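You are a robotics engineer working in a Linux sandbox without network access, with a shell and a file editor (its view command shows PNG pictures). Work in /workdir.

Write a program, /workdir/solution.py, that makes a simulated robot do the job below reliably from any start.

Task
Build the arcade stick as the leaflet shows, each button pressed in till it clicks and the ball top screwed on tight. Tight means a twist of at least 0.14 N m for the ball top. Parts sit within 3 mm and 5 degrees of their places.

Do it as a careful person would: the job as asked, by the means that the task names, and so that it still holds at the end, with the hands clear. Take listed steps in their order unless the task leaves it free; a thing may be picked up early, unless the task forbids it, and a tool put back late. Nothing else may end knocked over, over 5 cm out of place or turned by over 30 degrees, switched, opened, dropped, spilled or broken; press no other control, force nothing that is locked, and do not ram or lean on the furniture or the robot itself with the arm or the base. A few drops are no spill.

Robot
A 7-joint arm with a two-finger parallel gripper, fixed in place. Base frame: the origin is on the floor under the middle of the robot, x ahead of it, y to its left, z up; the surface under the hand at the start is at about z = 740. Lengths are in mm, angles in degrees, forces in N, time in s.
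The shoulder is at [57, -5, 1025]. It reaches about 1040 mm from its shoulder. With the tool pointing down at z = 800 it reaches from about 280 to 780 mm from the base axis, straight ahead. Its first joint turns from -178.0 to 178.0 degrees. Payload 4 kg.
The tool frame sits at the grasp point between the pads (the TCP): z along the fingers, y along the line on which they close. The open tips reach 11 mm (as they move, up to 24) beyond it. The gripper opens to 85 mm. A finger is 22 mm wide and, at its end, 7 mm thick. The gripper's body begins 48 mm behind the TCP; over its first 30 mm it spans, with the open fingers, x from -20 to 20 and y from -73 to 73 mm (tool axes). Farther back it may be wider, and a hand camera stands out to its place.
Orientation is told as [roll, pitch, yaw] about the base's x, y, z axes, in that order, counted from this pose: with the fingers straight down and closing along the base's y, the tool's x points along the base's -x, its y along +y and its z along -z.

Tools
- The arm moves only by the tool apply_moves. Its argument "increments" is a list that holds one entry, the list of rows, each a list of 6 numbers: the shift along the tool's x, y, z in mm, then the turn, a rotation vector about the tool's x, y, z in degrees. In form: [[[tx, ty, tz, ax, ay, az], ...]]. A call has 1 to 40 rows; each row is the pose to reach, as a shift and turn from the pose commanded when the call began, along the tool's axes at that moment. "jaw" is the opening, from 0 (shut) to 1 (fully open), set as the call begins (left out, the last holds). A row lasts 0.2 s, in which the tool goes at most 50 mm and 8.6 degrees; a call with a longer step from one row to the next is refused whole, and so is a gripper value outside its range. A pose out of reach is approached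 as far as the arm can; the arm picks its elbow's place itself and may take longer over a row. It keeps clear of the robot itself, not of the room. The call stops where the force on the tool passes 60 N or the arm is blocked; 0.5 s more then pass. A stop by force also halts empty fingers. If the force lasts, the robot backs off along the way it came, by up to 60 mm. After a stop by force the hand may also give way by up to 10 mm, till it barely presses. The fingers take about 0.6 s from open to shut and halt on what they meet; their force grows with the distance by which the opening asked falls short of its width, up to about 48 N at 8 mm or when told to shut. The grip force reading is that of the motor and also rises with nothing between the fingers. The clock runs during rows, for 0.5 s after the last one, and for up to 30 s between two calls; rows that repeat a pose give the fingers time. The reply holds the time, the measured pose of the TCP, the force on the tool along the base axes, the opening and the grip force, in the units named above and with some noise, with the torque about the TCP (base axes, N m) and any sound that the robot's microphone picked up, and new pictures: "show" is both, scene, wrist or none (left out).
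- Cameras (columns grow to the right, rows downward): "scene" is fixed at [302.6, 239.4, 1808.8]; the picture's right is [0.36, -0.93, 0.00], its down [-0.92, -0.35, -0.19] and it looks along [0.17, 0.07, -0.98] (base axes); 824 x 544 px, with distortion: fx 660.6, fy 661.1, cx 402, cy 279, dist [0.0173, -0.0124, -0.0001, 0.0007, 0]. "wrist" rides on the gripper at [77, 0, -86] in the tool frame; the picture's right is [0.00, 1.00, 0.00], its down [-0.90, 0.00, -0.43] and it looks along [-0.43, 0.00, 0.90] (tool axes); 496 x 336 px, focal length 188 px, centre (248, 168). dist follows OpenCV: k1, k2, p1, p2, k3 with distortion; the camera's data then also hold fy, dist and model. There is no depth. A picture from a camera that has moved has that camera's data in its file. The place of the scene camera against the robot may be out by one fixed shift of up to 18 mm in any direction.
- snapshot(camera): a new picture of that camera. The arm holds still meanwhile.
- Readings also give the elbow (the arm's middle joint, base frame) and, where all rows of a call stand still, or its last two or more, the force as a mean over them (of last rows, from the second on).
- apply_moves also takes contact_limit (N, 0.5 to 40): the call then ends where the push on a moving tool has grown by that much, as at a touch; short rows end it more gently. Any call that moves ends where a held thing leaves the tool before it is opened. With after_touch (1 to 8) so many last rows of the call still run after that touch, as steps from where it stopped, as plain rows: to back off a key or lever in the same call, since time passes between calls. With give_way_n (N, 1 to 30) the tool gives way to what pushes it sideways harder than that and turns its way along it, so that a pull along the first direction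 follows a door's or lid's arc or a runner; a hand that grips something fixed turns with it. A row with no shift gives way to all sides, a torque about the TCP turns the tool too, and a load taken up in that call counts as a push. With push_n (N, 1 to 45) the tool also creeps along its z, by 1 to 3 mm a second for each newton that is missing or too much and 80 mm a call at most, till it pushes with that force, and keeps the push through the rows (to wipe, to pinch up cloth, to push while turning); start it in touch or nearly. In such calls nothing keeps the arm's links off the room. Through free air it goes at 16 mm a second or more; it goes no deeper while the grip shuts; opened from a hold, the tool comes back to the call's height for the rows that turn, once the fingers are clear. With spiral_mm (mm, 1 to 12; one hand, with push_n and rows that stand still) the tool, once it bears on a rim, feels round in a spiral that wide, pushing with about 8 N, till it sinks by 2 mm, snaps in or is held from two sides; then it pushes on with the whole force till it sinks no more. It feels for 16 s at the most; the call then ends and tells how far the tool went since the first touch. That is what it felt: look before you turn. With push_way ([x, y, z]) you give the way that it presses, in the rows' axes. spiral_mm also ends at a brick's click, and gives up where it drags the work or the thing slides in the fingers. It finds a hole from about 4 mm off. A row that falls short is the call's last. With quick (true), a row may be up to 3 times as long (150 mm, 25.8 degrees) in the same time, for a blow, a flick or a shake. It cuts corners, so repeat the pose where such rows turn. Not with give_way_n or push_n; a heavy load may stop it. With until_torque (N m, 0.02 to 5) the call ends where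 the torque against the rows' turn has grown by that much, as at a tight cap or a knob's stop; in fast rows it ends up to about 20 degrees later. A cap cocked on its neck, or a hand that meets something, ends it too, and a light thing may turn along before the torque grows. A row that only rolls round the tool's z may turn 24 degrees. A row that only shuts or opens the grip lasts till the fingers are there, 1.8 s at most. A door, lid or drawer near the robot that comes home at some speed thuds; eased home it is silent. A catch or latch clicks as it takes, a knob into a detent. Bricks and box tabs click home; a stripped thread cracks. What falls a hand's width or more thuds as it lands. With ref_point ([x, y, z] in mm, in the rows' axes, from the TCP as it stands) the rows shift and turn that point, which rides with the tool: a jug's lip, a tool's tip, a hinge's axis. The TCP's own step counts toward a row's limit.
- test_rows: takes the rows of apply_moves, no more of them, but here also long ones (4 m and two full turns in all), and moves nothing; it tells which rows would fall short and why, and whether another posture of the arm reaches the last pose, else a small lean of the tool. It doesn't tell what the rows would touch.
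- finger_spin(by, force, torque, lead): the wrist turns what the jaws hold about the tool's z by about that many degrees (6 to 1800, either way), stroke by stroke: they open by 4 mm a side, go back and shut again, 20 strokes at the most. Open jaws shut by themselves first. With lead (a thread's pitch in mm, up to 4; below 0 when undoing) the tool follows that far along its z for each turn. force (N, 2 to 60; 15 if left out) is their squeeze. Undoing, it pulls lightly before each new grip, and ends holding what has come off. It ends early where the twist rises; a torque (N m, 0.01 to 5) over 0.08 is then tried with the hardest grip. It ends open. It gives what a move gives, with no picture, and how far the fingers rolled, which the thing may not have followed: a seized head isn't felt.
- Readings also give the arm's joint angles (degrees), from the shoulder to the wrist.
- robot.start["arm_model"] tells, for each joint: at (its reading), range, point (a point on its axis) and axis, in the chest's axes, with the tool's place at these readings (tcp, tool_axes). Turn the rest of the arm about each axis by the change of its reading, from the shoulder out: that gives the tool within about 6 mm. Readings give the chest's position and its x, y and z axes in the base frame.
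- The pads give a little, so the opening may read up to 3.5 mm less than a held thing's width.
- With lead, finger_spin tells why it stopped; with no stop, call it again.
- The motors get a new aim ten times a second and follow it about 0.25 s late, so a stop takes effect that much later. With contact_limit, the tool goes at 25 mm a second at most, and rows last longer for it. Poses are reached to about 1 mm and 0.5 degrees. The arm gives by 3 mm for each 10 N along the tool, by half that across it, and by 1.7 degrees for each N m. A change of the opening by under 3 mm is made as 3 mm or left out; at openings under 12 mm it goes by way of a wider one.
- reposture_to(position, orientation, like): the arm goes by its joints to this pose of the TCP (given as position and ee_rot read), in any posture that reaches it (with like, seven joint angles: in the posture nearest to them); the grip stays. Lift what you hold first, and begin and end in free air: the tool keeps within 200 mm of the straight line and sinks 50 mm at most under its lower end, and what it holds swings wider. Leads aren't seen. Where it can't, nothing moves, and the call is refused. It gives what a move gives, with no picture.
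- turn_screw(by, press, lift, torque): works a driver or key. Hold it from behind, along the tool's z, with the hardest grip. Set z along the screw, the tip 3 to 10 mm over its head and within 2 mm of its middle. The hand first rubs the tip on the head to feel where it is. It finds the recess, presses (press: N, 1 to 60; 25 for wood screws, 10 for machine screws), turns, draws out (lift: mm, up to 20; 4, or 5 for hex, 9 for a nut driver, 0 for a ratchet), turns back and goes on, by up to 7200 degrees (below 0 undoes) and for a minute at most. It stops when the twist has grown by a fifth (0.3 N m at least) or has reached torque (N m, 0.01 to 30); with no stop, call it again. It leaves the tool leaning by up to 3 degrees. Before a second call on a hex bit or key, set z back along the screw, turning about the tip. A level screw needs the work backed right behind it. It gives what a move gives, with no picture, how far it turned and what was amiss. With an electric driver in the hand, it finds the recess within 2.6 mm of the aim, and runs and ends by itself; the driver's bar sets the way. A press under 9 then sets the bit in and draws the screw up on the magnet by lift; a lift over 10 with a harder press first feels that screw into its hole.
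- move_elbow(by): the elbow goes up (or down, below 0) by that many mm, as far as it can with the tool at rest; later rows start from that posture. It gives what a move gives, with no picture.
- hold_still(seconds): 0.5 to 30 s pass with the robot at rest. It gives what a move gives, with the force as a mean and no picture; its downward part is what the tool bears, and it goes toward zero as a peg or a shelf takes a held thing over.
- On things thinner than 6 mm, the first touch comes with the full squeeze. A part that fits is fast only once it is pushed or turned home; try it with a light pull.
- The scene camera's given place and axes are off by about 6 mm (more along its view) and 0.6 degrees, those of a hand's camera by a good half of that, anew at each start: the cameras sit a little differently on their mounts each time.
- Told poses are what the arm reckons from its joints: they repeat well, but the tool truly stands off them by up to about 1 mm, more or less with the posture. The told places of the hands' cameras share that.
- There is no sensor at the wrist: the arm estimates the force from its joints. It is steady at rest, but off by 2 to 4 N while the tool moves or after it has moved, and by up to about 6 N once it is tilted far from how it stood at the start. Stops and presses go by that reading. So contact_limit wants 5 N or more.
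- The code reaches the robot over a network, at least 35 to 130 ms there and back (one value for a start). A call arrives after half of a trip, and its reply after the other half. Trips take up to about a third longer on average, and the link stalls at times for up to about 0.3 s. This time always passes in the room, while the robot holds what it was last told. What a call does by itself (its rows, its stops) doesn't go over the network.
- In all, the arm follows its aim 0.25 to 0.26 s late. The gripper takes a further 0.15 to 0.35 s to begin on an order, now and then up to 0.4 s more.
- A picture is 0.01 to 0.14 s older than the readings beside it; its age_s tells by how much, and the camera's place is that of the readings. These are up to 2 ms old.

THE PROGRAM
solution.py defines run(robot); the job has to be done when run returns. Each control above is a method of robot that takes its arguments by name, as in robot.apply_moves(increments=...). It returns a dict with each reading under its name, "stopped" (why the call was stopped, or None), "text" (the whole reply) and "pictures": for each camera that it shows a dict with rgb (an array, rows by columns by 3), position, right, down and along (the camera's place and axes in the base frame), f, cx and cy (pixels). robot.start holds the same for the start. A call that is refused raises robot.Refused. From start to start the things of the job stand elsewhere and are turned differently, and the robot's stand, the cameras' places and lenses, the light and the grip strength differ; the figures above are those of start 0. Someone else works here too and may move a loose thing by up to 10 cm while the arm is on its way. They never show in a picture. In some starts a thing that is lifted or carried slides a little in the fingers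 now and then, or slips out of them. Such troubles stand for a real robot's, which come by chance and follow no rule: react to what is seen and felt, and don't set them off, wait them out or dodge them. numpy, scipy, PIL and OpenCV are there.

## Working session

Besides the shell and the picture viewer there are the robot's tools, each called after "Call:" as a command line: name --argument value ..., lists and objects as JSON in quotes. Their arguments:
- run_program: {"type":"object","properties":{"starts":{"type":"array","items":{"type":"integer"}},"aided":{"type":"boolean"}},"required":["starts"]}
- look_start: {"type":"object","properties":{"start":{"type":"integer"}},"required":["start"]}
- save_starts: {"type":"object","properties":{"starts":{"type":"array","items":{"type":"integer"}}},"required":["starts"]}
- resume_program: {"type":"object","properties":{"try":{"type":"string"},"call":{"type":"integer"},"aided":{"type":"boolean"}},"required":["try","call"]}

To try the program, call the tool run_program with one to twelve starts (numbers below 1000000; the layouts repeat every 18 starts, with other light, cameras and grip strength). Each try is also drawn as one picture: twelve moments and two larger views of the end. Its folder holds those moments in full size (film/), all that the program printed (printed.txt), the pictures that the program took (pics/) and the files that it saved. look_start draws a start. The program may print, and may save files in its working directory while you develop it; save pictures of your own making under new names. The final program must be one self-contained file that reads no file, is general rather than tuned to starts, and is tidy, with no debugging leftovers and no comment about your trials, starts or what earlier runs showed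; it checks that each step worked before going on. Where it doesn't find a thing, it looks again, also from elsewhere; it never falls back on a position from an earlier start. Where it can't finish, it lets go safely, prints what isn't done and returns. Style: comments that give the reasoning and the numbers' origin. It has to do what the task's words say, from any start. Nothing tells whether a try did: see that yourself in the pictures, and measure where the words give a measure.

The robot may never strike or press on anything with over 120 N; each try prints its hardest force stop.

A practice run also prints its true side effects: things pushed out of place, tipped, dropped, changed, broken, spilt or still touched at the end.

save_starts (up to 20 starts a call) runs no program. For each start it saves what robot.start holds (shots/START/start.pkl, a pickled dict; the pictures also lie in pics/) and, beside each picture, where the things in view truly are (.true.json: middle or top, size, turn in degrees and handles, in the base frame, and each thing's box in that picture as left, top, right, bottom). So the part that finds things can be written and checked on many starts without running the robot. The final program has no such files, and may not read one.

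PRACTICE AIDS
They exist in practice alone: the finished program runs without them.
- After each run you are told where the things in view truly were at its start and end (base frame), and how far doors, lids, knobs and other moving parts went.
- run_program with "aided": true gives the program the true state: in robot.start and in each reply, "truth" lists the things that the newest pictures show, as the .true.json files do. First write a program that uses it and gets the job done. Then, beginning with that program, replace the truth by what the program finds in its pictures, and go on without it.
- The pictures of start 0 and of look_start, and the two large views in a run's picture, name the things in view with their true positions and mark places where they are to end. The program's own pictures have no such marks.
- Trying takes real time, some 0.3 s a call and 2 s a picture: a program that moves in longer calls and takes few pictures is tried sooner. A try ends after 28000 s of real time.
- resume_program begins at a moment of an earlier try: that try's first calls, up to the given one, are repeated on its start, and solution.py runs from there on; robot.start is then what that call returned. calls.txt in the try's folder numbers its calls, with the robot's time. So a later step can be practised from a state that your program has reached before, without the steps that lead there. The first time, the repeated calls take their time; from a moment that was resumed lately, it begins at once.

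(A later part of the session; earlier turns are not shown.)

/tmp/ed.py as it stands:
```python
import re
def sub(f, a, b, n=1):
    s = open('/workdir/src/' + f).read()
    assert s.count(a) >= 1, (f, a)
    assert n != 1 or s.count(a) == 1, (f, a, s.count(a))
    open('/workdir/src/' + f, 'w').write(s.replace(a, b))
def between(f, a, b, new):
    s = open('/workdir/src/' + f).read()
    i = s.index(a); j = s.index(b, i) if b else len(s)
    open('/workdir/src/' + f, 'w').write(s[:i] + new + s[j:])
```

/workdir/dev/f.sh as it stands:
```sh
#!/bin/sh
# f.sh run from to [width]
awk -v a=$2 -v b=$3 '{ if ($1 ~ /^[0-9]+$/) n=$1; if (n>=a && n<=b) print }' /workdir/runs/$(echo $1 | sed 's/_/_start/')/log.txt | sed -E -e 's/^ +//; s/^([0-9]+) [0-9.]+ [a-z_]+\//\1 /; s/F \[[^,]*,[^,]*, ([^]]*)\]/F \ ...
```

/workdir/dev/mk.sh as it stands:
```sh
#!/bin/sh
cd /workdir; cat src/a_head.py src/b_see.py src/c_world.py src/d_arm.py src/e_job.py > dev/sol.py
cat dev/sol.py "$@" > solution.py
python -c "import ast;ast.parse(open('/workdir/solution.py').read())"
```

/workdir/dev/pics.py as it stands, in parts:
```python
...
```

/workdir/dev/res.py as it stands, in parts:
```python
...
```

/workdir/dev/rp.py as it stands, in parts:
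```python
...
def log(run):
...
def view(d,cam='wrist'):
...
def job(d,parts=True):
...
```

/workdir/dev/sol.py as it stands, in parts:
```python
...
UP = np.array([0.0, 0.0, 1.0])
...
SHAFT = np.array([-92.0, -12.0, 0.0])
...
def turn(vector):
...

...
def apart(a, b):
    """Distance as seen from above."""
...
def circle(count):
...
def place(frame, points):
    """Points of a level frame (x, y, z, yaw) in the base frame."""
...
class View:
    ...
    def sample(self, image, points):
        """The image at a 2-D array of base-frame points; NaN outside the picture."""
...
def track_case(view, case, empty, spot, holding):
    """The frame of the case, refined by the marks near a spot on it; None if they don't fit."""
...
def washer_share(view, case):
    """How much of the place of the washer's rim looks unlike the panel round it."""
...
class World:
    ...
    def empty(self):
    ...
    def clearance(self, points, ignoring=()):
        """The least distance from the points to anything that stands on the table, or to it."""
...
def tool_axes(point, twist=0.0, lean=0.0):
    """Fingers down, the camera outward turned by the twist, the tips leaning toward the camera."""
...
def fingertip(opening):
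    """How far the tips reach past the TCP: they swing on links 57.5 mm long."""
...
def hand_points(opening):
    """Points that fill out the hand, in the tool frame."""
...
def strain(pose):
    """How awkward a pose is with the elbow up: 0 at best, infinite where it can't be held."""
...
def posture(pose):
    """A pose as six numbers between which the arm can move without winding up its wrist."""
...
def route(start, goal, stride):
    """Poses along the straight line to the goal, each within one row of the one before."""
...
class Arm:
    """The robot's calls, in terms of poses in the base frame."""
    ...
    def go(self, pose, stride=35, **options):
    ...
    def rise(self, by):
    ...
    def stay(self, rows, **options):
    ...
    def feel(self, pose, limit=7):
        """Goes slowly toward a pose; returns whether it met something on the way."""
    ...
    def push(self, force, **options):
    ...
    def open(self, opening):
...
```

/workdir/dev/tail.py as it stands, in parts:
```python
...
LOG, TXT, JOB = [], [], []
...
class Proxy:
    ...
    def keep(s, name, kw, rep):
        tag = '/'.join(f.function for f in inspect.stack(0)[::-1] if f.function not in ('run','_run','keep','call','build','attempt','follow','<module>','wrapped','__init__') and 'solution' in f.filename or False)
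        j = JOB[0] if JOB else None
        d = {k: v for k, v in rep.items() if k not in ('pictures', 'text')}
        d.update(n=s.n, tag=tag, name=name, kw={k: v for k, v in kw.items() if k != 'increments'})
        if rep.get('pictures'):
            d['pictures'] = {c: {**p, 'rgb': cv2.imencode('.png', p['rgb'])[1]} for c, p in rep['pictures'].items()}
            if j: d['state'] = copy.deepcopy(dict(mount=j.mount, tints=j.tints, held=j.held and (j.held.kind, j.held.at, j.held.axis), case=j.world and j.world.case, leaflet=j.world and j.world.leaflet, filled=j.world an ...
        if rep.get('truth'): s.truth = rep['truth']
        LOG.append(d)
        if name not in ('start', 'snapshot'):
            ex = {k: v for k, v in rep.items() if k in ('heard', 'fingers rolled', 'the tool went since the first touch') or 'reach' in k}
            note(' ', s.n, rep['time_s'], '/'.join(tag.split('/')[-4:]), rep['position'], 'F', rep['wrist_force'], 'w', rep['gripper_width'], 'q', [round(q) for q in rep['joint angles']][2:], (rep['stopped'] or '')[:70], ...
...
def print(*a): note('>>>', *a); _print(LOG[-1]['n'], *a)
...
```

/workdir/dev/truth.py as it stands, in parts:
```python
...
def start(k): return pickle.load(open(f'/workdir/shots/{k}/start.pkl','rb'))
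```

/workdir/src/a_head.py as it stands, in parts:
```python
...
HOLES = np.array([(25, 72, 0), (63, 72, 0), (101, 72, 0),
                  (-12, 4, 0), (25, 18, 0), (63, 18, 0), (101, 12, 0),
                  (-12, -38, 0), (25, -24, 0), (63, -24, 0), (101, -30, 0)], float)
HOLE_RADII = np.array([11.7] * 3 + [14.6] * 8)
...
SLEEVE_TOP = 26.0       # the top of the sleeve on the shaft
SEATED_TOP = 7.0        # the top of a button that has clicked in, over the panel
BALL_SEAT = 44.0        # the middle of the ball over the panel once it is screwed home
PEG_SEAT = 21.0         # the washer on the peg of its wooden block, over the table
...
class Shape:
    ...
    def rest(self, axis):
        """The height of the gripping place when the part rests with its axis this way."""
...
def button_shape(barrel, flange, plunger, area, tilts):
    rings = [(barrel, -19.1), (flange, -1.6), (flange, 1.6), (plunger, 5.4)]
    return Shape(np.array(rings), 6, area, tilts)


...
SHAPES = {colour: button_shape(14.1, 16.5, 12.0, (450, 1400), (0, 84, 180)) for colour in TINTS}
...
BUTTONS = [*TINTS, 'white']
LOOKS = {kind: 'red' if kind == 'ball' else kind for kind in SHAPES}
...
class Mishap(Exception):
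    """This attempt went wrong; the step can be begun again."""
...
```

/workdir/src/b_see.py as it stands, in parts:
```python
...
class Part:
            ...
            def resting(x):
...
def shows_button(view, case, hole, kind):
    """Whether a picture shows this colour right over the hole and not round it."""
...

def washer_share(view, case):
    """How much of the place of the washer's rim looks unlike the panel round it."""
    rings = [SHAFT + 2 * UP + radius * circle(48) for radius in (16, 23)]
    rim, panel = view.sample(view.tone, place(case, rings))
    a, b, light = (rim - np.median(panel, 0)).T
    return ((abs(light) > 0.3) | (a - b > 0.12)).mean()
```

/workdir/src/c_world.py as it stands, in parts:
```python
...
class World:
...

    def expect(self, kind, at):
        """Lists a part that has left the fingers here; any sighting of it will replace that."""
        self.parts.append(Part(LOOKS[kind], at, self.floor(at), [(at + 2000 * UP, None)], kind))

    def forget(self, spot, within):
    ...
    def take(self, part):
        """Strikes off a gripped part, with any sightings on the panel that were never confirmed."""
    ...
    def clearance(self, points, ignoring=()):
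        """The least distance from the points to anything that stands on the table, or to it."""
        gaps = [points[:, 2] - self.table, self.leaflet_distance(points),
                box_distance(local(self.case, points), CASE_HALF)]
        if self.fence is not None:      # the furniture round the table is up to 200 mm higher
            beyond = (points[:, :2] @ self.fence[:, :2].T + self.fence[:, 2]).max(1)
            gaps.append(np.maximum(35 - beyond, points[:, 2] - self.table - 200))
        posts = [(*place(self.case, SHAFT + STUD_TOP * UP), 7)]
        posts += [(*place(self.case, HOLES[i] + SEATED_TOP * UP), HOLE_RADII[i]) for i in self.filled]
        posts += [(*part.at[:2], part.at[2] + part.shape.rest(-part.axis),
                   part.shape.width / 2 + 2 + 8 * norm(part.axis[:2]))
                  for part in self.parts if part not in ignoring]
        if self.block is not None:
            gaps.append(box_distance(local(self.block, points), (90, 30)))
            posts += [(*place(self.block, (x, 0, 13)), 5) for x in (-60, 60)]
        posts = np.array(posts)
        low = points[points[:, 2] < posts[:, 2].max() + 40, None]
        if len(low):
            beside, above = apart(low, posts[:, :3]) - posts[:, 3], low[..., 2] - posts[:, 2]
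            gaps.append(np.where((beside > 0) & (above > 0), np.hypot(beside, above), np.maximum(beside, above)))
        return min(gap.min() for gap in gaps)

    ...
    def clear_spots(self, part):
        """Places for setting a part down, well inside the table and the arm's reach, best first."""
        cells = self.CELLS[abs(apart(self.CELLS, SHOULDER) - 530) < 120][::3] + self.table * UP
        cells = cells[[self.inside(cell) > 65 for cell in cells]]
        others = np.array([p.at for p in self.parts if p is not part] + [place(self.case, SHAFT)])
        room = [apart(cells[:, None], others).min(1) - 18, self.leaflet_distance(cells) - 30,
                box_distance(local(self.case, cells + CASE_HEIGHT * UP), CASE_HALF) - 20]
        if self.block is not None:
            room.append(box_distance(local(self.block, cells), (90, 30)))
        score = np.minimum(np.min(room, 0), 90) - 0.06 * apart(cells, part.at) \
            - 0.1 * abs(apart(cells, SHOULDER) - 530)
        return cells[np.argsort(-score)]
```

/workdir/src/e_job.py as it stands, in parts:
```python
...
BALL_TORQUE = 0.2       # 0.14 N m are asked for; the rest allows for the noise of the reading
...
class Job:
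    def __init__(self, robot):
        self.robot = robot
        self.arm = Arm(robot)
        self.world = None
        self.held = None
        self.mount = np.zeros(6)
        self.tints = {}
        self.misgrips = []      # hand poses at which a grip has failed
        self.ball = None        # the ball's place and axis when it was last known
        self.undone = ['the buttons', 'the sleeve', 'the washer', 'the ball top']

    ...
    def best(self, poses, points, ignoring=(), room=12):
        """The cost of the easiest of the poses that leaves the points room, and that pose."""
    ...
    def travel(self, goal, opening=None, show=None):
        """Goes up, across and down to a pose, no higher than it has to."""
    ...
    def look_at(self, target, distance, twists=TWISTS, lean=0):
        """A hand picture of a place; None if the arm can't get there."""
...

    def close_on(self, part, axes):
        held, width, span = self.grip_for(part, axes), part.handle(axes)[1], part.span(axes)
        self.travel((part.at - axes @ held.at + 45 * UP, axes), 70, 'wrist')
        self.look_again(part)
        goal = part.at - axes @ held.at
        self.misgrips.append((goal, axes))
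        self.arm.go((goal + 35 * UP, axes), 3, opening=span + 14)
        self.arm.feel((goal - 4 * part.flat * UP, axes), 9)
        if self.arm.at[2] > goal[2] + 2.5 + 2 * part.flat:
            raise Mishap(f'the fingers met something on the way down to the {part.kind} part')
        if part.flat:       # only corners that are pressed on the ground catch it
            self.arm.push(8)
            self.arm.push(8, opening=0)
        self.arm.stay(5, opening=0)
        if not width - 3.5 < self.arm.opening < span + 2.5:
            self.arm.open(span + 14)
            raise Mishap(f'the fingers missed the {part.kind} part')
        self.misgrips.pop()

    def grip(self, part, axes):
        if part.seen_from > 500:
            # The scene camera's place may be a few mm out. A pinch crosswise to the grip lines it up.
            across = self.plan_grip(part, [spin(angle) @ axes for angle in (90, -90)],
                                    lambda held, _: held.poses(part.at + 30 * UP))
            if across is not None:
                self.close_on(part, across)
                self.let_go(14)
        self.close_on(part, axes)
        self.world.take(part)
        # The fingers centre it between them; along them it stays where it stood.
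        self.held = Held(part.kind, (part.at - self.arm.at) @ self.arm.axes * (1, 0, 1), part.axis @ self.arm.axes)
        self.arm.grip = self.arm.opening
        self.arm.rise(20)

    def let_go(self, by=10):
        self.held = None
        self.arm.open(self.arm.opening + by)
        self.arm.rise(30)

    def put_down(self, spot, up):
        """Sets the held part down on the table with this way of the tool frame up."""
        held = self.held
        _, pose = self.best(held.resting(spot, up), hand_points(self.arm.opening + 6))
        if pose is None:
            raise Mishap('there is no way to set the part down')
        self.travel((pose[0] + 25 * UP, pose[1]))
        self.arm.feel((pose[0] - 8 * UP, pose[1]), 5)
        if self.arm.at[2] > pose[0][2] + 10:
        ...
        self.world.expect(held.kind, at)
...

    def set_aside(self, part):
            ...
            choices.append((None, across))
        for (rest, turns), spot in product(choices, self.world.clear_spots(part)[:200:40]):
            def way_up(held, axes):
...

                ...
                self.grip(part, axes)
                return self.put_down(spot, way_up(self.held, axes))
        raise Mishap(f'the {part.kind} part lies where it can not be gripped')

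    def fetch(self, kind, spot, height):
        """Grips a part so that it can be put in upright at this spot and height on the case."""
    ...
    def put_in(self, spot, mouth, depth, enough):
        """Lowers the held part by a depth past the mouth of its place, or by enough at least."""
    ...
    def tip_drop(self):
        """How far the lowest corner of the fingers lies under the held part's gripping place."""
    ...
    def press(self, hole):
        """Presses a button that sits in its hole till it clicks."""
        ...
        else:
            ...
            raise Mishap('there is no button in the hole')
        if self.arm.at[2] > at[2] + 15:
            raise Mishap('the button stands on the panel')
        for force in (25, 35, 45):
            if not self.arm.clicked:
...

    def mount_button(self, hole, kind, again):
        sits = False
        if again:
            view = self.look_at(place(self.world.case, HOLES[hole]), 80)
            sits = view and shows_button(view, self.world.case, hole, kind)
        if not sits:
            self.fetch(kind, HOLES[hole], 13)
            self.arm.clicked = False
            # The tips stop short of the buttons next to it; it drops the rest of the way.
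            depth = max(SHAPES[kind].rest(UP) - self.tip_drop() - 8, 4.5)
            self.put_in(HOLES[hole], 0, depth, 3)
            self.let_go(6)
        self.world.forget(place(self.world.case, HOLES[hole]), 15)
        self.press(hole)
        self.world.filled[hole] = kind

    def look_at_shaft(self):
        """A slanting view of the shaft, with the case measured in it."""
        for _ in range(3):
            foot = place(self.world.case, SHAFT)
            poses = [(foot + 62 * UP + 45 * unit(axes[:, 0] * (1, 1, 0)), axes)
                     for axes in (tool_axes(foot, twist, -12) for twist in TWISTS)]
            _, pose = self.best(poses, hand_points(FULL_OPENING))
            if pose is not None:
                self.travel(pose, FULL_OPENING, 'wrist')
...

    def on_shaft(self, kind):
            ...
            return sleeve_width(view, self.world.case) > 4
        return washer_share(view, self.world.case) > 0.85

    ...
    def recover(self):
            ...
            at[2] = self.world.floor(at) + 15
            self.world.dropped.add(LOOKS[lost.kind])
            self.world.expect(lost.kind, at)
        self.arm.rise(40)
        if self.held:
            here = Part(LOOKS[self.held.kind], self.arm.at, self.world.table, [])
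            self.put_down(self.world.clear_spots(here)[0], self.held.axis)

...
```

```bash
cd /workdir && ./py dev/pics.py /tmp/a.png 2.5 4 200,140,300,230 020_121:247 020_111:290 020_46:264,269 >/dev/null; sh dev/f.sh 020_123 30 135 150 | grep -E '>>>|FIT|GRIP|LOOK_AG|close_on/stay|close_on/feel' | cut -c1-135
```

```text
31 close_on/feel/go [315.6, 510.9, 776.0] F -0.1 w 41.1  
32 grip/close_on/stay [315.6, 511.0, 776.4] F 0.8 w 27.3  
GRIP white r 572 [-0.  0.  0.]
>>> button 2 (white): the part slipped out of the fingers
FIT_PART white [422.9 715.9 757.8] [0. 0. 1.] views 1 misfit 0.23 lead 0.19 TRUE white button d=[-0.9  0.1 -5.8] tilt 0 yaw -57.0
FIT_PART white [422.6 716.  757.8] [0. 0. 1.] views 2 misfit 0.52 lead 0.30 TRUE white button d=[-0.6 -0.  -5.8] tilt 0 yaw -57.0
FIT_PART white [422.9 715.9 757.8] [0. 0. 1.] views 1 misfit 0.23 lead 0.19 TRUE white button d=[-0.9  0.1 -5.8] tilt 0 yaw -57.0
FIT_PART white [422.7 715.8 757.8] [0. 0. 1.] views 2 misfit 0.37 lead 0.37 TRUE white button d=[-0.7  0.2 -5.8] tilt 0 yaw -57.0
LOOK_AGAIN white [422.6 715.8 757.8] TRUE white button d=[-0.6  0.2 -5.8] tilt 0 yaw -57.0
43 close_on/feel/go [420.2, 709.8, 774.8] F 1.7 w 41.1  
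44 grip/close_on/stay [420.0, 710.0, 776.0] F 1.5 w 26.8  
GRIP white r 802 [-0.  0. 20.]
FIT_PART white [814.9 405.1 757.8] [0. 0. 1.] views 1 misfit 0.47 lead 0.09 TRUE white button d=[-0.9 -1.1 -4.8] tilt 82 yaw 176.0
FIT_PART white [814.9 404.8 757.8] [0. 0. 1.] views 2 misfit 0.61 lead 0.03 TRUE white button d=[-0.9 -0.8 -4.8] tilt 82 yaw 176.0
LOOK_AGAIN white [815.6 405.5 757.8] TRUE white button d=[-1.6 -1.5 -4.8] tilt 82 yaw 176.0
73 close_on/feel/go [809.2, 399.4, 773.8] F 1.1 w 41.1  
74 grip/close_on/stay [809.2, 399.4, 774.1] F 0.9 w 29.7  
>>> button 3 (white): the fingers missed the white part
FIT_PART white [815.3 405.1 757.8] [0. 0. 1.] views 1 misfit 0.43 lead 0.09 TRUE white button d=[-0.3 -1.1 -4.8] tilt 82 yaw 176.0
FIT_PART white [814.9 404.8 757.8] [0. 0. 1.] views 2 misfit 0.50 lead 0.19 TRUE white button d=[ 0.1 -0.8 -4.8] tilt 82 yaw 176.0
FIT_PART white [815.  404.5 757.8] [0. 0. 1.] views 3 misfit 0.92 lead 0.00 TRUE white button d=[ 0.  -0.5 -4.8] tilt 82 yaw 176.0
FIT_PART white [814.9 404.8 757.8] [0. 0. 1.] views 2 misfit 0.50 lead 0.19 TRUE white button d=[ 0.1 -0.8 -4.8] tilt 82 yaw 176.0
LOOK_AGAIN white [815.8 405.  757.8] TRUE white button d=[-0.8 -1.  -4.8] tilt 82 yaw 176.0
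86 close_on/feel/go [808.6, 398.6, 773.0] F -0.5 w 41.1  
87 grip/close_on/stay [808.6, 398.6, 773.4] F -0.1 w 29.7  
>>> button 3 (white): the fingers missed the white part
FIT_PART white [815.5 404.8 757.8] [0. 0. 1.] views 1 misfit 0.47 lead 0.09 TRUE white button d=[-0.5 -0.8 -4.8] tilt 82 yaw 176.0
FIT_PART white [816.3 397.  752.2] [ 0.1 -1.   0.1] views 2 misfit 0.99 lead 0.04 TRUE white button d=[-1.3  7.   0.8] tilt 82 yaw 176.
FIT_PART white [815.5 404.8 757.8] [0. 0. 1.] views 1 misfit 0.47 lead 0.09 TRUE white button d=[-0.5 -0.8 -4.8] tilt 82 yaw 176.0
FIT_PART white [814.9 404.8 757.8] [0. 0. 1.] views 2 misfit 0.55 lead 0.09 TRUE white button d=[ 0.1 -0.8 -4.8] tilt 82 yaw 176.0
LOOK_AGAIN white [815.7 405.  757.8] TRUE white button d=[-0.7 -1.  -4.8] tilt 82 yaw 176.0
100 close_on/feel/go [808.5, 398.3, 774.1] F 2.1 w 40.7  
101 grip/close_on/stay [808.5, 398.4, 774.1] F 2.0 w 29.7  
>>> button 3 (white): the fingers missed the white part
FIT_PART white [815.6 404.3 757.8] [0. 0. 1.] views 1 misfit 0.43 lead 0.10 TRUE white button d=[-0.6 -1.3 -4.8] tilt 82 yaw 175.0
FIT_PART white [815.1 404.4 744.1] [ 0.  0. -1.] views 2 misfit 0.60 lead 0.05 TRUE white button d=[-0.1 -1.4  8.9] tilt 82 yaw 175.0
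LOOK_AGAIN white [815.1 404.4 744.1] TRUE white button d=[-0.1 -1.4  8.9] tilt 82 yaw 175.0
113 close_on/feel/go [810.5, 388.2, 771.7] F -1.6 w 41.1  
114 grip/close_on/stay [810.5, 388.1, 771.9] F -0.9 w 26.4  
GRIP white r 857 [ 45.  -35.4  35.4]
FIT_PART white [176.7 521.8 757.8] [0. 0. 1.] views 1 misfit 0.30 lead 0.29 TRUE white button d=[-0.7  0.2 -5.8] tilt 0 yaw 51.0
LOOK_AGAIN white [177.1 521.6 757.8] TRUE white button d=[-1.1  0.4 -5.8] tilt 0 yaw 51.0
126 close_on/feel/go [177.0, 521.5, 777.0] F 0.9 w 41.1  
127 grip/close_on/stay [177.0, 521.4, 777.0] F 0.5 w 26.8  
GRIP white r 535 [0. 0. 0.]
>>> button 3 (white): the part slipped out of the fingers
```

View /tmp/a.png

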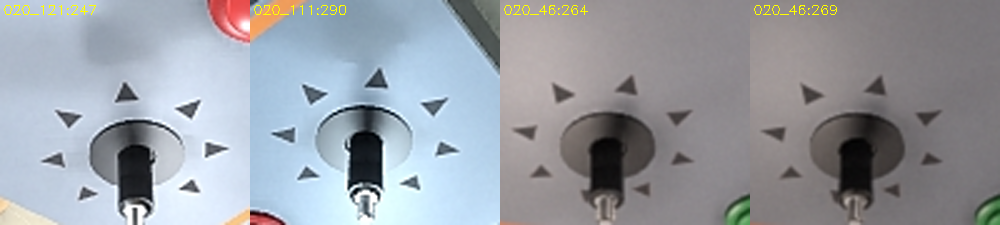

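```bash
cd /workdir && cat > /tmp/t2.py <<'E'
from rp import *
import glob,re
def share(view,case):
    rings=[SHAFT+2*UP+radius*circle(48) for radius in (15,22)]
    rim,panel=view.sample(view.tone,place(case,rings))
    a,b,light=(rim-panel).T
    return ((abs(light)>0.12)|(a-b>0.04)).mean()
pos,neg=[],[]
for r in sorted(glob.glob('/workdir/runs/01[459]_*')+glob.glob('/workdir/runs/020_*')):
    L=log(r)
    for n,d in sorted(L.items()):
        if 'on_shaft' in d['tag'] and 'state' in d and 'position' in d:
            j=job(d,False); v=view(d); c=track_case(v,j.world.case,[],SHAFT,False)
            if c is None: continue
            w=[t for t in d['truth'] if 'washer' in t['name']]
            on=w and apart(np.array(w[0]['centre']),place(c,SHAFT))<5
            (pos if on else neg).append((round(share(v,c),2),round(washer_share(v,c),2),r[-6:],n, w[0]['centre'][2] if w else 0))
print([tuple(map(str,p)) for p in sorted(pos)[:8]],len(pos)); print([tuple(map(str,p)) for p in sorted(neg)[::-1][:12]],len(neg))
E
./py /tmp/t2.py | tr -d "'" | cut -c1-1250; sh dev/f.sh 020_123 128 175 150 | grep -E '>>>|FIT|GRIP|LOOK_AG|line_up|examine' | cut -c1-135
```

```text
[(0.88, 0.31, art111, 290, 793.0), (0.92, 1.0, art121, 274, 793.0), (0.92, 1.0, start7, 318, 793.0), (0.94, 1.0, art110, 244, 793.0), (0.94, 1.0, art121, 252, 793.0), (0.94, 1.0, art121, 275, 793.0), (0.94, 1.0, start7, 253, 793.0), (0.94, 1.0, tart10, 258, 793.0)] 28
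[(0.42, 0.29, start0, 493, 793.0), (0.42, 0.29, start0, 454, 793.0), (0.42, 0.29, start0, 414, 793.0), (0.4, 0.29, start0, 383, 793.0), (0.4, 0.29, start0, 343, 793.0), (0.35, 0.17, start0, 332, 762.0), (0.33, 0.15, tart11, 216, 762.0), (0.31, 0.15, tart17, 447, 741.0), (0.31, 0.15, tart12, 268, 762.0), (0.31, 0.15, tart11, 298, 762.0), (0.31, 0.15, tart11, 265, 762.0), (0.31, 0.15, start9, 250, 762.0)] 70
GRIP white r 535 [0. 0. 0.]
129 put_in/line_up/travel [178.7, 521.0, 878.8] F -1.5 w 0.0 the held thing left the tool
>>> button 3 (white): the part slipped out of the fingers
132 examine/look [179.7, 523.0, 822.8] F 2.3 w 85.1  
>>> button 3 (white): no white part is to be seen
156 examine/look [586.3, 372.8, 879.5] F -0.3 w 85.1  
157 examine/look [612.3, 346.3, 879.0] F -0.2 w 85.1  
160 examine/look [539.1, 483.6, 878.4] F -1.2 w 85.1  
161 examine/look [57.5, 545.6, 827.4] F 0.6 w 85.1  
FIT_PART white [ 63.9 546.3 752.2] [ 1.  -0.2  0.1] views 1 misfit 0.49 lead 0.13 TRUE white button d=[-6.9  1.7  0.8] tilt 82 yaw 74.0
162 examine/look [81.1, 561.5, 817.3] F 0.4 w 85.1  
FIT_PART white [ 63.7 546.3 752.2] [ 1.  -0.2  0.1] views 2 misfit 0.62 lead 0.14 TRUE white button d=[-6.7  1.7  0.8] tilt 82 yaw 74.0
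FIT_PART white [ 63.9 546.3 752.2] [ 1.  -0.2  0.1] views 1 misfit 0.49 lead 0.13 TRUE white button d=[-6.9  1.7  0.8] tilt 82 yaw 74.0
163 examine/look [63.4, 545.2, 822.2] F 0.2 w 85.1  
FIT_PART white [ 64.2 546.3 752.2] [ 1.  -0.2  0.1] views 2 misfit 0.49 lead 0.14 TRUE white button d=[-7.2  1.7  0.8] tilt 82 yaw 74.0
164 examine/look [88.2, 544.8, 817.5] F -0.6 w 85.1  
165 examine/look [88.0, 545.0, 817.0] F -0.8 w 85.1  
FIT_PART white [ 63.7 547.8 756.3] [ 0.9 -0.1  0.3] views 3 misfit 0.58 lead 0.20 TRUE white button d=[-6.7  0.2 -3.3] tilt 82 yaw 74.0
LOOK_AGAIN white [ 63.8 547.2 756.3] TRUE white button d=[-6.8  0.8 -3.3] tilt 82 yaw 74.0
GRIP white r 547 [ 81.3 -24.7   3.8]
```

```bash
cd /workdir && cat > /tmp/e4.py <<'E'
import sys; sys.path.insert(0,'/tmp')
from ed import *
between('b_see.py','def washer_share',None,'''def washer_share(view, case):
    """How much of the place of the washer's rim looks unlike the panel beside it, even in glare."""
    rings = [SHAFT + 2 * UP + radius * circle(48) for radius in (15, 22)]
    rim, panel = view.sample(view.tone, place(case, rings))
    a, b, light = (rim - panel).T
    return ((abs(light) > 0.12) | (a - b > 0.04)).mean()


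''')
sub('e_job.py',"washer_share(view, self.world.case) > 0.85","washer_share(view, self.world.case) > 0.7       # the sleeve alone covers a third")
sub('c_world.py',"        posts += [(*place(self.case, HOLES[i] + SEATED_TOP * UP), HOLE_RADII[i]) for i in self.filled]\n",
"""        posts += [(*place(self.case, HOLES[hole] + (height + FLANGE) * UP), radius)
                  for hole, kind in self.filled.items() for radius, height in SHAPES[kind].rings[2:]]
""")
sub('a_head.py',"SEATED_TOP = 7.0        # the top of a button that has clicked in, over the panel\n","FLANGE = 1.6            # the middle of the flange of a button that has clicked in\nSEATED_TOP = 7.0        # the top of that button\n")
sub('a_head.py',"(flange, -1.6), (flange, 1.6), (plunger, 5.4)]","(flange, -FLANGE), (flange, FLANGE), (plunger, SEATED_TOP - FLANGE)]")
sub('e_job.py',"""        if not width - 3.5 < self.arm.opening < span + 2.5:
            self.arm.open(span + 14)
            raise Mishap(f'the fingers missed the {part.kind} part')
        self.misgrips.pop()
""","""        as_seen = width - 3.5 < self.arm.opening < span + 2.5
        if not (as_seen or part.kind in BUTTONS and 20 < self.arm.opening < span + 8):
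            self.arm.open(span + 14)
            raise Mishap(f'the fingers missed the {part.kind} part')
        self.misgrips.pop()
        return as_seen
""")
sub('e_job.py',"    def close_on(self, part, axes):\n",'''    def close_on(self, part, axes):
        """Shuts the fingers on a part. Returns whether it is as wide as it should be that way."""
''')
sub('e_job.py',"        self.close_on(part, axes)\n        self.world.take(part)\n","        as_seen = self.close_on(part, axes)\n        self.world.take(part)\n")
sub('e_job.py',"""        self.arm.rise(20)

    def let_go""","""        self.arm.rise(20)
        if not as_seen:     # on a clear spot it can be looked at from all sides
            self.put_down(self.world.clear_spots(part), UP @ self.arm.axes)
            raise Mishap(f'the {part.kind} part did not lie as it seemed to')

    def let_go""")
between('e_job.py',"    def put_down(","        self.travel((pose[0] + 25",'''    def put_down(self, spots, up):
        """Sets the held part down on the first spot that will do, with this way of the tool frame up."""
        held, points = self.held, hand_points(self.arm.opening + 6)
        poses = (self.best(held.resting(spot, up), points)[1] for spot in spots)
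        pose = next(filter(None, poses), None)
        if pose is None:
            raise Mishap('there is no way to set the part down')
''')
sub('e_job.py',"self.world.clear_spots(part)[:200:40])","self.world.clear_spots(part))")
sub('e_job.py',"return self.put_down(spot, way_up(self.held, axes))","return self.put_down([spot], way_up(self.held, axes))")
sub('e_job.py',"self.world.clear_spots(here)[0], self.held.axis","self.world.clear_spots(here), self.held.axis")
sub('c_world.py',"return cells[np.argsort(-score)]","return cells[np.argsort(-score)][:200:40]")
sub('c_world.py','"""Places for setting a part down,','"""A few places for setting a part down,')
sub('e_job.py',"""        if self.arm.at[2] > at[2] + 15:
            raise Mishap('the button stands on the panel')
""","""        # A button that has dropped in stands 2 mm proud. One that is higher has cocked or sits on
        # the rim, where pressing would wedge it; rubbed round, it rights itself.
        for width in (7, 10, None):
            if self.arm.at[2] > at[2] + 5:
                if width is None:
                    raise Mishap('the button does not go down into its hole')
                self.arm.push(9, spiral_mm=width)
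""")
between('e_job.py',"    def mount_button(","    def look_at_shaft",'''    def mount_button(self, hole, kind, again):
        sits = False
        if again and hole not in self.pressed:      # it may have fallen into its hole
            view = self.look_at(place(self.world.case, HOLES[hole]), 80)
            sits = view and shows_button(view, self.world.case, hole, kind)
        if not sits:
            self.pressed.discard(hole)
            self.fetch(kind, HOLES[hole], 13)
            self.arm.clicked = False
            # The tips stop short of the flanges next to it; it drops the rest of the way.
            depth = max(SHAPES[kind].rest(UP) - self.tip_drop() - 4.5, 4.5)
            self.put_in(HOLES[hole], 0, depth, 3)
            self.let_go(6)
        mouth = place(self.world.case, HOLES[hole])
        self.world.forget(mouth, 15)
        try:
            self.press(hole)
        except Mishap:      # it then counts as a loose part, to be taken out and put in anew
            self.pressed.add(hole)
            self.world.expect(kind, mouth + 10 * UP, dropped=True)
            raise
        self.world.filled[hole] = kind

''')
sub('e_job.py',"        self.misgrips = []      # hand poses at which a grip has failed\n","        self.misgrips = []      # hand poses at which a grip has failed\n        self.pressed = set()    # holes at which a press has just failed\n")
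sub('c_world.py','''    def expect(self, kind, at):
        """Lists a part that has left the fingers here; any sighting of it will replace that."""
''','''    def expect(self, kind, at, dropped=False):
        """Lists a part that has left the fingers here; any sighting of it will replace that."""
        if dropped:
            self.dropped.add(LOOKS[kind])
''')
sub('e_job.py',"""            self.world.dropped.add(LOOKS[lost.kind])
            self.world.expect(lost.kind, at)
""","""            self.world.expect(lost.kind, at, dropped=True)
""")
E
python /tmp/e4.py && sh dev/mk.sh && sed -n '/def press/,/def mount_button/p' src/e_job.py
```

```text
    def press(self, hole):
        """Presses a button that sits in its hole till it clicks."""
        top = place(self.world.case, HOLES[hole] + SEATED_TOP * UP)
        twist = posture(self.arm.pose)[3]
        for lean in range(0, 31, 5):
            axes = [tool_axes(top, t, lean) for t in (twist, 0)]
            # A leaning finger presses with its lower edge, so that edge goes over the middle.
            edge = np.array([-min(lean, 9), 0, fingertip(0)])
            poses = [(top - a @ edge, a) for a in axes]
            poses = [pose for pose in poses if strain((pose[0] + 25 * UP, pose[1])) < np.inf
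                     and self.world.clearance(hand_points(0) @ pose[1].T + pose[0] + 10 * UP, self.world.parts) > 5]
            if poses:
                break
        else:
            raise Mishap('the button is out of reach')
        at, axes = poses[0]
        self.travel((at + 24 * UP, axes))
        self.arm.stay(3, opening=0)
        self.arm.feel((at - 12 * UP, axes))
        if self.arm.at[2] < at[2] - 4:
            raise Mishap('there is no button in the hole')
        # A button that has dropped in stands 2 mm proud. One that is higher has cocked or sits on
        # the rim, where pressing would wedge it; rubbed round, it rights itself.
        for width in (7, 10, None):
            if self.arm.at[2] > at[2] + 5:
                if width is None:
                    raise Mishap('the button does not go down into its hole')
                self.arm.push(9, spiral_mm=width)
        for force in (25, 35, 45):
            if not self.arm.clicked:
                self.arm.push(force)
        if not self.arm.clicked:        # the last few newtons, short of the arm's own stop at 60
            self.arm.stay(1)
            self.arm.go((self.arm.at - 4 * UP, self.arm.axes), 1, contact_limit=10)
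        self.arm.rise(55)               # the arm gives under the press, by up to half of this
        if not self.arm.clicked:
            raise Mishap('the button did not click')

    def mount_button(self, hole, kind, again):
```

```bash
cd /workdir && cat > /tmp/e5.py <<'E'
import sys; sys.path.insert(0,'/tmp')
from ed import *
between('e_job.py',"    def press(","    def look_at_shaft",'''    def pressing_pose(self, top):
        """The pose in which the shut fingers touch this point, leaning only if it is far out."""
        for lean, twist in product(range(0, 31, 5), (posture(self.arm.pose)[3], 0)):
            axes = tool_axes(top, twist, lean)
            # A leaning finger presses with its lower edge, so that edge goes over the middle.
            at = top - axes @ (-min(lean, 9), 0, fingertip(0))
            room = self.world.clearance(hand_points(0) @ axes.T + at + 10 * UP, self.world.parts)
            if room > 5 and strain((at + 25 * UP, axes)) < np.inf:
                return at, axes
        raise Mishap('the button is out of reach')

    def press(self, hole, kind):
        """Presses a button that sits in its hole till it clicks."""
        top = place(self.world.case, HOLES[hole] + SEATED_TOP * UP)
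        self.world.forget(top, 15)
        at, axes = self.pressing_pose(top)
        self.travel((at + 24 * UP, axes))
        self.arm.stay(3, opening=0)
        self.arm.feel((at - 12 * UP, axes))
        # A button that has dropped in stands 2 mm proud. One that is higher has cocked or sits on
        # the rim, where pressing would wedge it; rubbed round, it rights itself.
        for width in (7, 10):
            if self.arm.at[2] > at[2] + 5:
                self.arm.push(9, spiral_mm=width)
        if self.arm.at[2] > at[2] + 5:      # it then counts as a loose part, to be put in anew
            self.cocked = True
            self.world.expect(kind, top, dropped=True)
            raise Mishap('the button does not go down into its hole')
        if self.arm.at[2] < at[2] - 4:
            raise Mishap('there is no button in the hole')
        for force in (25, 35, 45):
            if not self.arm.clicked:
                self.arm.push(force)
        if not self.arm.clicked:        # the last few newtons, short of the arm's own stop at 60
            self.arm.stay(1)
            self.arm.go((self.arm.at - 4 * UP, self.arm.axes), 1, contact_limit=10)
        self.arm.rise(55)               # the arm gives under the press, by up to half of this
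        if not self.arm.clicked:
            raise Mishap('the button did not click')

    def mount_button(self, hole, kind, again):
        sits = False
        if again and not self.cocked:       # it may be in its hole already
            view = self.look_at(place(self.world.case, HOLES[hole]), 80)
            sits = view and shows_button(view, self.world.case, hole, kind)
        self.cocked = False
        if not sits:
            self.fetch(kind, HOLES[hole], 13)
            # The tips stop short of the flanges next to it; it drops the rest of the way.
            depth = max(SHAPES[kind].rest(UP) - self.tip_drop() - 4.5, 4.5)
            self.put_in(HOLES[hole], 0, depth, 3)
            self.let_go(6)
        self.arm.clicked = False
        self.press(hole, kind)
        self.world.filled[hole] = kind

''')
sub('e_job.py',"        self.pressed = set()    # holes at which a press has just failed\n","        self.cocked = False     # whether the last press found its button stuck above the hole\n")
E
python /tmp/e5.py && sh dev/mk.sh && grep -h "heard" runs/020_*/log.txt | sed -E "s/^ +[0-9]+ [0-9.]+ ([^ ]*) .*'heard': ([^}]*)\}.*/\1 \2/" | sed -E 's/^[a-z_]*\///' | cut -c1-110 | sort | uniq -c | sort -rn | head -20; grep -h finger_spin runs/020_start110/calls.txt | head -5 | cut -c1-300; grep -A12 -m1 'mount_ball \[' runs/020_start110/log.txt | cut -c1-260
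```

```text
    106 press/push/stay 'snap'
      2 put_in/line_up/travel 'thud'
271 680.3 s finger_spin
272 742.1 s finger_spin
273 797.9 s finger_spin
  271 680.3 mount_ball [351.7, 472.5, 856.2] F [-0.7, 0.5, 0.0] w 49.6 q [40, 80, -32, 64, -174]  {'fingers rolled': 920.0}
  272 742.1 mount_ball [351.2, 472.4, 855.1] F [0.1, 0.5, 0.1] w 49.6 q [38, 80, -30, 63, -175]  {'fingers rolled': 720.0}
  273 797.9 mount_ball [351.1, 472.1, 855.0] F [1.5, 1.0, -1.0] w 50.8 q [16, 80, -12, 58, -102] the twist at the wrist rose to the torque asked for {'fingers rolled': 502.0}
  274 799.1 mount_ball/rise/go [351.5, 472.2, 900.2] F [0.6, 0.3, 0.3] w 50.8 q [16, 77, -11, 64, -103]  
  275 802.9 mount_ball/ball_height/look_at_shaft/travel [376.1, 509.5, 852.0] F [-0.2, 1.3, -2.0] w 84.8 q [-10, 46, 8, 87, -4]  
TRACK_CASE [427.  416.8 790.8 -43.9] [0.5 0.4 0.  0. ] [([426.0, 417.0, 784.0], -44.0)]
BALL_HEIGHT 44.231772892874346
  276 804.0 withdraw/recover/rise/go [375.6, 510.0, 893.5] F [-0.2, 1.4, -1.1] w 84.8 q [-10, 42, 8, 92, -3]  
>>> The arcade stick is built.
```

```bash
cd /workdir && cat > /tmp/e6.py <<'E'
import sys; sys.path.insert(0,'/tmp')
from ed import *
sub('e_job.py',"        self.arm.clicked = False\n        self.press(hole, kind)","        self.press(hole, kind)")
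sub('e_job.py',"        sits = False\n        if again and not self.cocked:","        sits = False\n        if not again:\n            self.arm.clicked = False\n        elif not self.cocked:")
sub('e_job.py',"and 20 < self.arm.opening < span + 8","and 17 < self.arm.opening < span + 8")
E
python /tmp/e6.py; cat > /tmp/body.py <<'E'
def body(job):
    arm=job.arm
    def yaw(): 
        job.robot.snapshot(camera='wrist'); return [t['yaw'] for t in job.robot.truth if 'ball' in t['name']]
    print(yaw())
    for t in (0.1,0.14,0.17,0.2,0.24,0.3,0.4):
        r=job.robot.finger_spin(by=40,force=20,torque=t,lead=1.0); print(t,yaw(),r['stopped'],r.get('fingers rolled'),r.get('heard'))
E
./py dev/res.py 020_110 273 /tmp/body.py && sh dev/mk.sh dev/tail.py dev/r_tail.py
```

```text
(no output)
```

Call:
resume_program --try "020_start110" --call 273 --aided true

```text
start 110: the program ran to its end; ended at 883 s after 15 calls; force stops 0; side effects: none; picture: runs/022_start110/film.png
truly, at the start (base frame, mm): arcade stick case middle [396.0, 424.0, 784.0], turned -45.0 degrees; shaft sleeve middle [336.0, 680.0, 753.0], turned 63.0 degrees; dust washer middle [224.0, 656.0, 762.0], turned -57.0 degrees; red button middle [590.0, 181.0, 752.0], turned 6.0 degrees; yellow button middle [717.0, 305.0, 752.0], turned -6.0 degrees; green button middle [627.0, 389.0, 752.0], turned 152.0 degrees; blue button middle [499.0, 530.0, 752.0], turned -158.0 degrees; green button middle [520.0, 202.0, 752.0], turned -92.0 degrees; blue button middle [735.0, 234.0, 752.0], turned 69.0 degrees; red button middle [601.0, 321.0, 752.0], turned 8.0 degrees; yellow button middle [494.0, 101.0, 752.0], turned -139.0 degrees; white button middle [342.0, 273.0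, 752.0], turned -165.0 degrees; white button middle [291.0, 322.0, 752.0], turned 108.0 degrees; white button middle [66.0, 543.0, 752.0], turned 172.0 degrees; ball top middle [119.0, 730.0, 757.0], turned -35.0 degrees
truly, at the end (base frame, mm): arcade stick case middle [426.0, 417.0, 784.0], turned -44.0 degrees; shaft sleeve middle [352.0, 472.0, 805.0], turned 48.0 degrees; dust washer middle [352.0, 472.0, 793.0], turned -73.0 degrees; yellow button middle [456.0, 413.0, 787.0], turned -27.0 degrees; green button middle [484.0, 386.0, 787.0], turned 105.0 degrees; blue button middle [507.0, 356.0, 787.0], turned -143.0 degrees; green button middle [391.0, 398.0, 787.0], turned -71.0 degrees; blue button middle [427.0, 382.0, 787.0], turned 66.0 degrees; red button middle [420.0, 428.0, 787.0], turned 90.0 degrees; yellow button middle [478.0, 325.0, 787.0], turned -63.0 degrees; white button middle [521.0, 425.0, 787.0], turned 138.0 degrees; white button middle [494.0, 452.0, 787.0], turned 108.0 degrees; white button middle [548.0, 399.0, 787.0], turned 73.0 degrees; ball top middle [351.0, 472.0, 836.0], turned -84.0 degrees; peg block middle [224.0, 656.0, 752.0], turned -57.0 degrees; leaflet middle [556.0, 736.0, 873.0], turned -38.0 degrees
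1 [-79.0]
3 0.1 [-82.0] the twist at the wrist rose to the torque asked for 0.0 None
5 0.14 [-83.0] the twist at the wrist rose to the torque asked for 0.0 None
7 0.17 [-81.0] the twist at the wrist rose to the torque asked for 0.0 None
9 0.2 [-82.0] the twist at the wrist rose to the torque asked for 1.0 None
11 0.24 [-83.0] the twist at the wrist rose to the torque asked for 2.0 None
13 0.3 [-83.0] the twist at the wrist rose to the torque asked for 2.0 None
15 0.4 [-84.0] the twist at the wrist rose to the torque asked for 2.0 None
```

```bash
cd /workdir && cat > /tmp/body.py <<'E'
def body(job):
    arm=job.arm
    def yaw(): 
        job.robot.snapshot(camera='wrist'); return [t['yaw'] for t in job.robot.truth if 'ball' in t['name']]
    arm.stay(5,opening=0); r=job.robot.hold_still(seconds=1); t0=r['wrist_torque'][2]
    print(yaw(),t0)
    for k in range(14):
        job.robot.apply_moves(increments=[[[0,0,0,0,0,-0.6]]*2]); r=job.robot.hold_still(seconds=1)
        print(r['ee_rot'][2],round(r['wrist_torque'][2]-t0,3),yaw())
E
./py dev/res.py 020_110 273 /tmp/body.py && sh dev/mk.sh dev/tail.py dev/r_tail.py
```

```text
(no output)
```

Call:
resume_program --try "020_start110" --call 273 --aided true

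```text
start 110: the program ran to its end; ended at 841 s after 45 calls; force stops 0; side effects: as ball is still touched; picture: runs/023_start110/film.png
truly, at the start (base frame, mm): arcade stick case middle [396.0, 424.0, 784.0], turned -45.0 degrees; shaft sleeve middle [336.0, 680.0, 753.0], turned 63.0 degrees; dust washer middle [224.0, 656.0, 762.0], turned -57.0 degrees; red button middle [590.0, 181.0, 752.0], turned 6.0 degrees; yellow button middle [717.0, 305.0, 752.0], turned -6.0 degrees; green button middle [627.0, 389.0, 752.0], turned 152.0 degrees; blue button middle [499.0, 530.0, 752.0], turned -158.0 degrees; green button middle [520.0, 202.0, 752.0], turned -92.0 degrees; blue button middle [735.0, 234.0, 752.0], turned 69.0 degrees; red button middle [601.0, 321.0, 752.0], turned 8.0 degrees; yellow button middle [494.0, 101.0, 752.0], turned -139.0 degrees; white button middle [342.0, 273.0, 752.0], turned -165.0 degrees; white button middle [291.0, 322.0, 752.0], turned 108.0 degrees; white button middle [66.0, 543.0, 752.0], turned 172.0 degrees; ball top middle [119.0, 730.0, 757.0], turned -35.0 degrees
truly, at the end (base frame, mm): arcade stick case middle [426.0, 417.0, 784.0], turned -44.0 degrees; shaft sleeve middle [352.0, 472.0, 805.0], turned 48.0 degrees; dust washer middle [352.0, 472.0, 793.0], turned -73.0 degrees; yellow button middle [456.0, 413.0, 787.0], turned -27.0 degrees; blue button middle [507.0, 356.0, 787.0], turned -143.0 degrees; green button middle [391.0, 398.0, 787.0], turned -71.0 degrees; blue button middle [427.0, 382.0, 787.0], turned 66.0 degrees; red button middle [420.0, 428.0, 787.0], turned 90.0 degrees; white button middle [494.0, 452.0, 787.0], turned 108.0 degrees; white button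 middle [548.0, 399.0, 787.0], turned 73.0 degrees; ball top middle [351.0, 472.0, 836.0], turned -71.0 degrees; peg block middle [224.0, 656.0, 752.0], turned -57.0 degrees; leaflet middle [556.0, 736.0, 873.0], turned -38.0 degrees
3 [-79.0] 0.17
6 127.1 -0.2 [-79.0]
9 127.6 -0.21 [-78.0]
12 128.3 -0.18 [-77.0]
15 128.9 -0.13 [-77.0]
18 129.6 -0.15 [-76.0]
21 130.2 -0.17 [-76.0]
24 130.9 -0.18 [-75.0]
27 131.2 -0.19 [-75.0]
30 131.8 -0.16 [-74.0]
33 132.5 -0.17 [-73.0]
36 133.2 -0.14 [-73.0]
39 133.6 -0.15 [-72.0]
42 134.4 -0.13 [-71.0]
45 135.1 -0.15 [-71.0]
```

```bash
cd /workdir && cat > /tmp/body.py <<'E'
def body(job):
    arm=job.arm
    def yaw(): 
        return [t['yaw'] for t in job.robot.truth if 'ball' in t['name']]
    def step(a,n):
        o=[]
        for k in range(n):
            job.robot.apply_moves(increments=[[[0,0,0,0,0,a]]*2]); r=job.robot.hold_still(seconds=1)
            o.append(f"{r['ee_rot'][2]:.1f}:{r['wrist_torque'][2]:.2f}:{yaw()[0]:.0f}")
        print(a,' '.join(o))
    step(0,2); step(-1,4); step(1,4)
    arm.take(job.robot.hold_still(seconds=1)); arm.stay(5,opening=0)
    step(0,2); step(-1,4); step(-5,6); step(1,3); step(3,9); step(1,10)
E
./py dev/res.py 020_110 273 /tmp/body.py && sh dev/mk.sh dev/tail.py dev/r_tail.py
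```

```text
(no output)
```

Call:
resume_program --try "020_start110" --call 273 --aided true

```text
start 110: the program ran to its end; ended at 918 s after 90 calls; force stops 0; side effects: as ball is still touched; picture: runs/024_start110/film.png
truly, at the start (base frame, mm): arcade stick case middle [396.0, 424.0, 784.0], turned -45.0 degrees; shaft sleeve middle [336.0, 680.0, 753.0], turned 63.0 degrees; dust washer middle [224.0, 656.0, 762.0], turned -57.0 degrees; red button middle [590.0, 181.0, 752.0], turned 6.0 degrees; yellow button middle [717.0, 305.0, 752.0], turned -6.0 degrees; green button middle [627.0, 389.0, 752.0], turned 152.0 degrees; blue button middle [499.0, 530.0, 752.0], turned -158.0 degrees; green button middle [520.0, 202.0, 752.0], turned -92.0 degrees; blue button middle [735.0, 234.0, 752.0], turned 69.0 degrees; red button middle [601.0, 321.0, 752.0], turned 8.0 degrees; yellow button middle [494.0, 101.0, 752.0], turned -139.0 degrees; white button middle [342.0, 273.0, 752.0], turned -165.0 degrees; white button middle [291.0, 322.0, 752.0], turned 108.0 degrees; white button middle [66.0, 543.0, 752.0], turned 172.0 degrees; ball top middle [119.0, 730.0, 757.0], turned -35.0 degrees
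truly, at the end (base frame, mm): arcade stick case middle [426.0, 417.0, 784.0], turned -44.0 degrees; shaft sleeve middle [352.0, 472.0, 805.0], turned 48.0 degrees; dust washer middle [352.0, 472.0, 793.0], turned -73.0 degrees; yellow button middle [456.0, 413.0, 787.0], turned -27.0 degrees; blue button middle [507.0, 356.0, 787.0], turned -143.0 degrees; green button middle [391.0, 398.0, 787.0], turned -71.0 degrees; blue button middle [427.0, 382.0, 787.0], turned 66.0 degrees; red button middle [420.0, 428.0, 787.0], turned 90.0 degrees; yellow button middle [478.0, 325.0, 787.0], turned -63.0 degrees; white button middle [521.0, 425.0, 787.0], turned 138.0 degrees; white button middle [494.0, 452.0, 787.0], turned 108.0 degrees; white button middle [548.0, 399.0, 787.0], turned 73.0 degrees; ball top middle [351.0, 472.0, 836.0], turned -84.0 degrees; peg block middle [224.0, 656.0, 752.0], turned -57.0 degrees; leaflet middle [556.0, 736.0, 873.0], turned -38.0 degrees
4 0 126.9:0.18:-79 126.9:0.18:-79
12 -1 127.9:0.17:-79 128.9:0.18:-79 129.9:0.17:-79 130.9:0.17:-79
20 1 129.9:0.20:-79 128.9:0.12:-79 127.9:0.14:-79 126.9:0.14:-79
26 0 126.9:0.15:-79 126.9:0.14:-79
34 -1 127.5:-0.09:-78 128.6:-0.05:-77 129.7:-0.12:-76 130.4:-0.11:-75
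46 -5 135.6:-0.02:-70 140.7:-0.01:-65 145.8:0.11:-60 150.7:0.12:-55 156.0:0.10:-50 160.7:0.15:-45
52 1 159.9:0.14:-46 158.9:0.16:-47 157.9:0.14:-48
70 3 154.9:0.09:-51 152.1:0.20:-54 149.1:0.20:-57 146.1:0.23:-60 143.0:0.15:-63 140.0:0.10:-66 137.1:0.22:-68 134.1:0.23:-71 131.2:0.35:-74
90 1 130.1:0.32:-75 129.4:0.40:-76 128.2:0.38:-77 127.1:0.42:-78 126.5:0.44:-79 125.4:0.39:-80 124.2:0.38:-81 123.1:0.36:-82 122.5:0.35:-83 121.4:0.40:-84
```

```bash
cd /workdir && cat > /tmp/e7.py <<'E'
import sys; sys.path.insert(0,'/tmp')
from ed import *
between('e_job.py',"        # The thread has a pitch","        else:\n            raise Mishap('the ball does not get tight')",'''        # The thread has a pitch of 1 mm and takes six turns; a call does about two. The ball is
        # tight once a fresh grip meets the torque at once.
        for _ in range(8):
            reply = self.arm.take(self.robot.finger_spin(by=1800, force=20, torque=BALL_TORQUE, lead=1.0))
            if 'torque' in str(reply['stopped']) and abs(reply['fingers rolled']) < 15:
                break
''')
E
python /tmp/e7.py; cat > dev/drop.py <<'E'


DROP = dict(white=.3, red=.15, yellow=.15, green=.15, blue=.15, sleeve=.6, washer=.6, ball=.5)
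_follow, RNG, DONE = Arm.follow, [], {}
def follow(self, poses, *a, **k):
    j = JOB[0]
    if j.held and any(f.function == 'line_up' for f in inspect.stack(0)) and id(j.held) not in DONE:
        if not RNG: RNG.append(np.random.default_rng(int(abs(j.robot.start['position'][0]) * 10 + abs(j.robot.start['position'][1]) * 1000 + j.robot.start['pictures']['wrist']['rgb'].sum() % 1000)))
        rng = RNG[0]; step = j.undone[0]; DONE[id(j.held)] = j.held
        if step not in DONE and rng.random() < DROP[j.held.kind]:
            DONE[step] = 1
            mode = rng.choice(['move', 'move', 'move', 'lean', 'hole'])
            if mode == 'hole' and j.held.kind in BUTTONS and len(j.world.empty) > 1:
                _follow(self, poses); h = rng.choice(j.world.empty[1:])
                goal = place(j.world.case, HOLES[h] + (rng.normal() * 2, rng.normal() * 2, 36)) - self.axes @ j.held.at
                _follow(self, route(self.pose, (goal, self.axes), 30))
                self.grip = None; self.stay(3, opening=self.opening + 14); self.stay(3, opening=0)
                raise Mishap(f'INJECTED drop over hole {h}')
            n = rng.integers(1, len(poses) - 1); _follow(self, poses[:n])
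            if mode == 'lean':
                at, ax = self.pose; pose = (at + 20 * UP, ax @ turn((0, 35, 0)))
                if strain(pose) < np.inf and j.world.clearance(j.body(60) @ pose[1].T + pose[0]) > 8: _follow(self, route(self.pose, pose, 20))
                self.grip = None; self.stay(3, opening=self.opening + 14)
            else:
                self.grip = None; _follow(self, poses[n:n + 4], opening=self.opening + 14)
            self.stay(3, opening=0)
            raise Mishap(f'INJECTED drop {mode}')
    return _follow(self, poses, *a, **k)
Arm.follow = follow
E
python - <<'E'
s=open('/workdir/dev/tail.py').read()
s=s.replace("filled=j.world and j.world.filled))","filled=j.world and j.world.filled, parts=j.world and [(p.look, p.kind, p.at, p.axis, p.floor) for p in j.world.parts], top=j.world and j.world.top, fence=j.world and j.world.fence, block=j.world and j.world.block, dropped=j.world and j.world.dropped))")
open('/workdir/dev/tail.py','w').write(s)
E
sh dev/mk.sh dev/tail.py dev/drop.py
```

```text
(no output)
```

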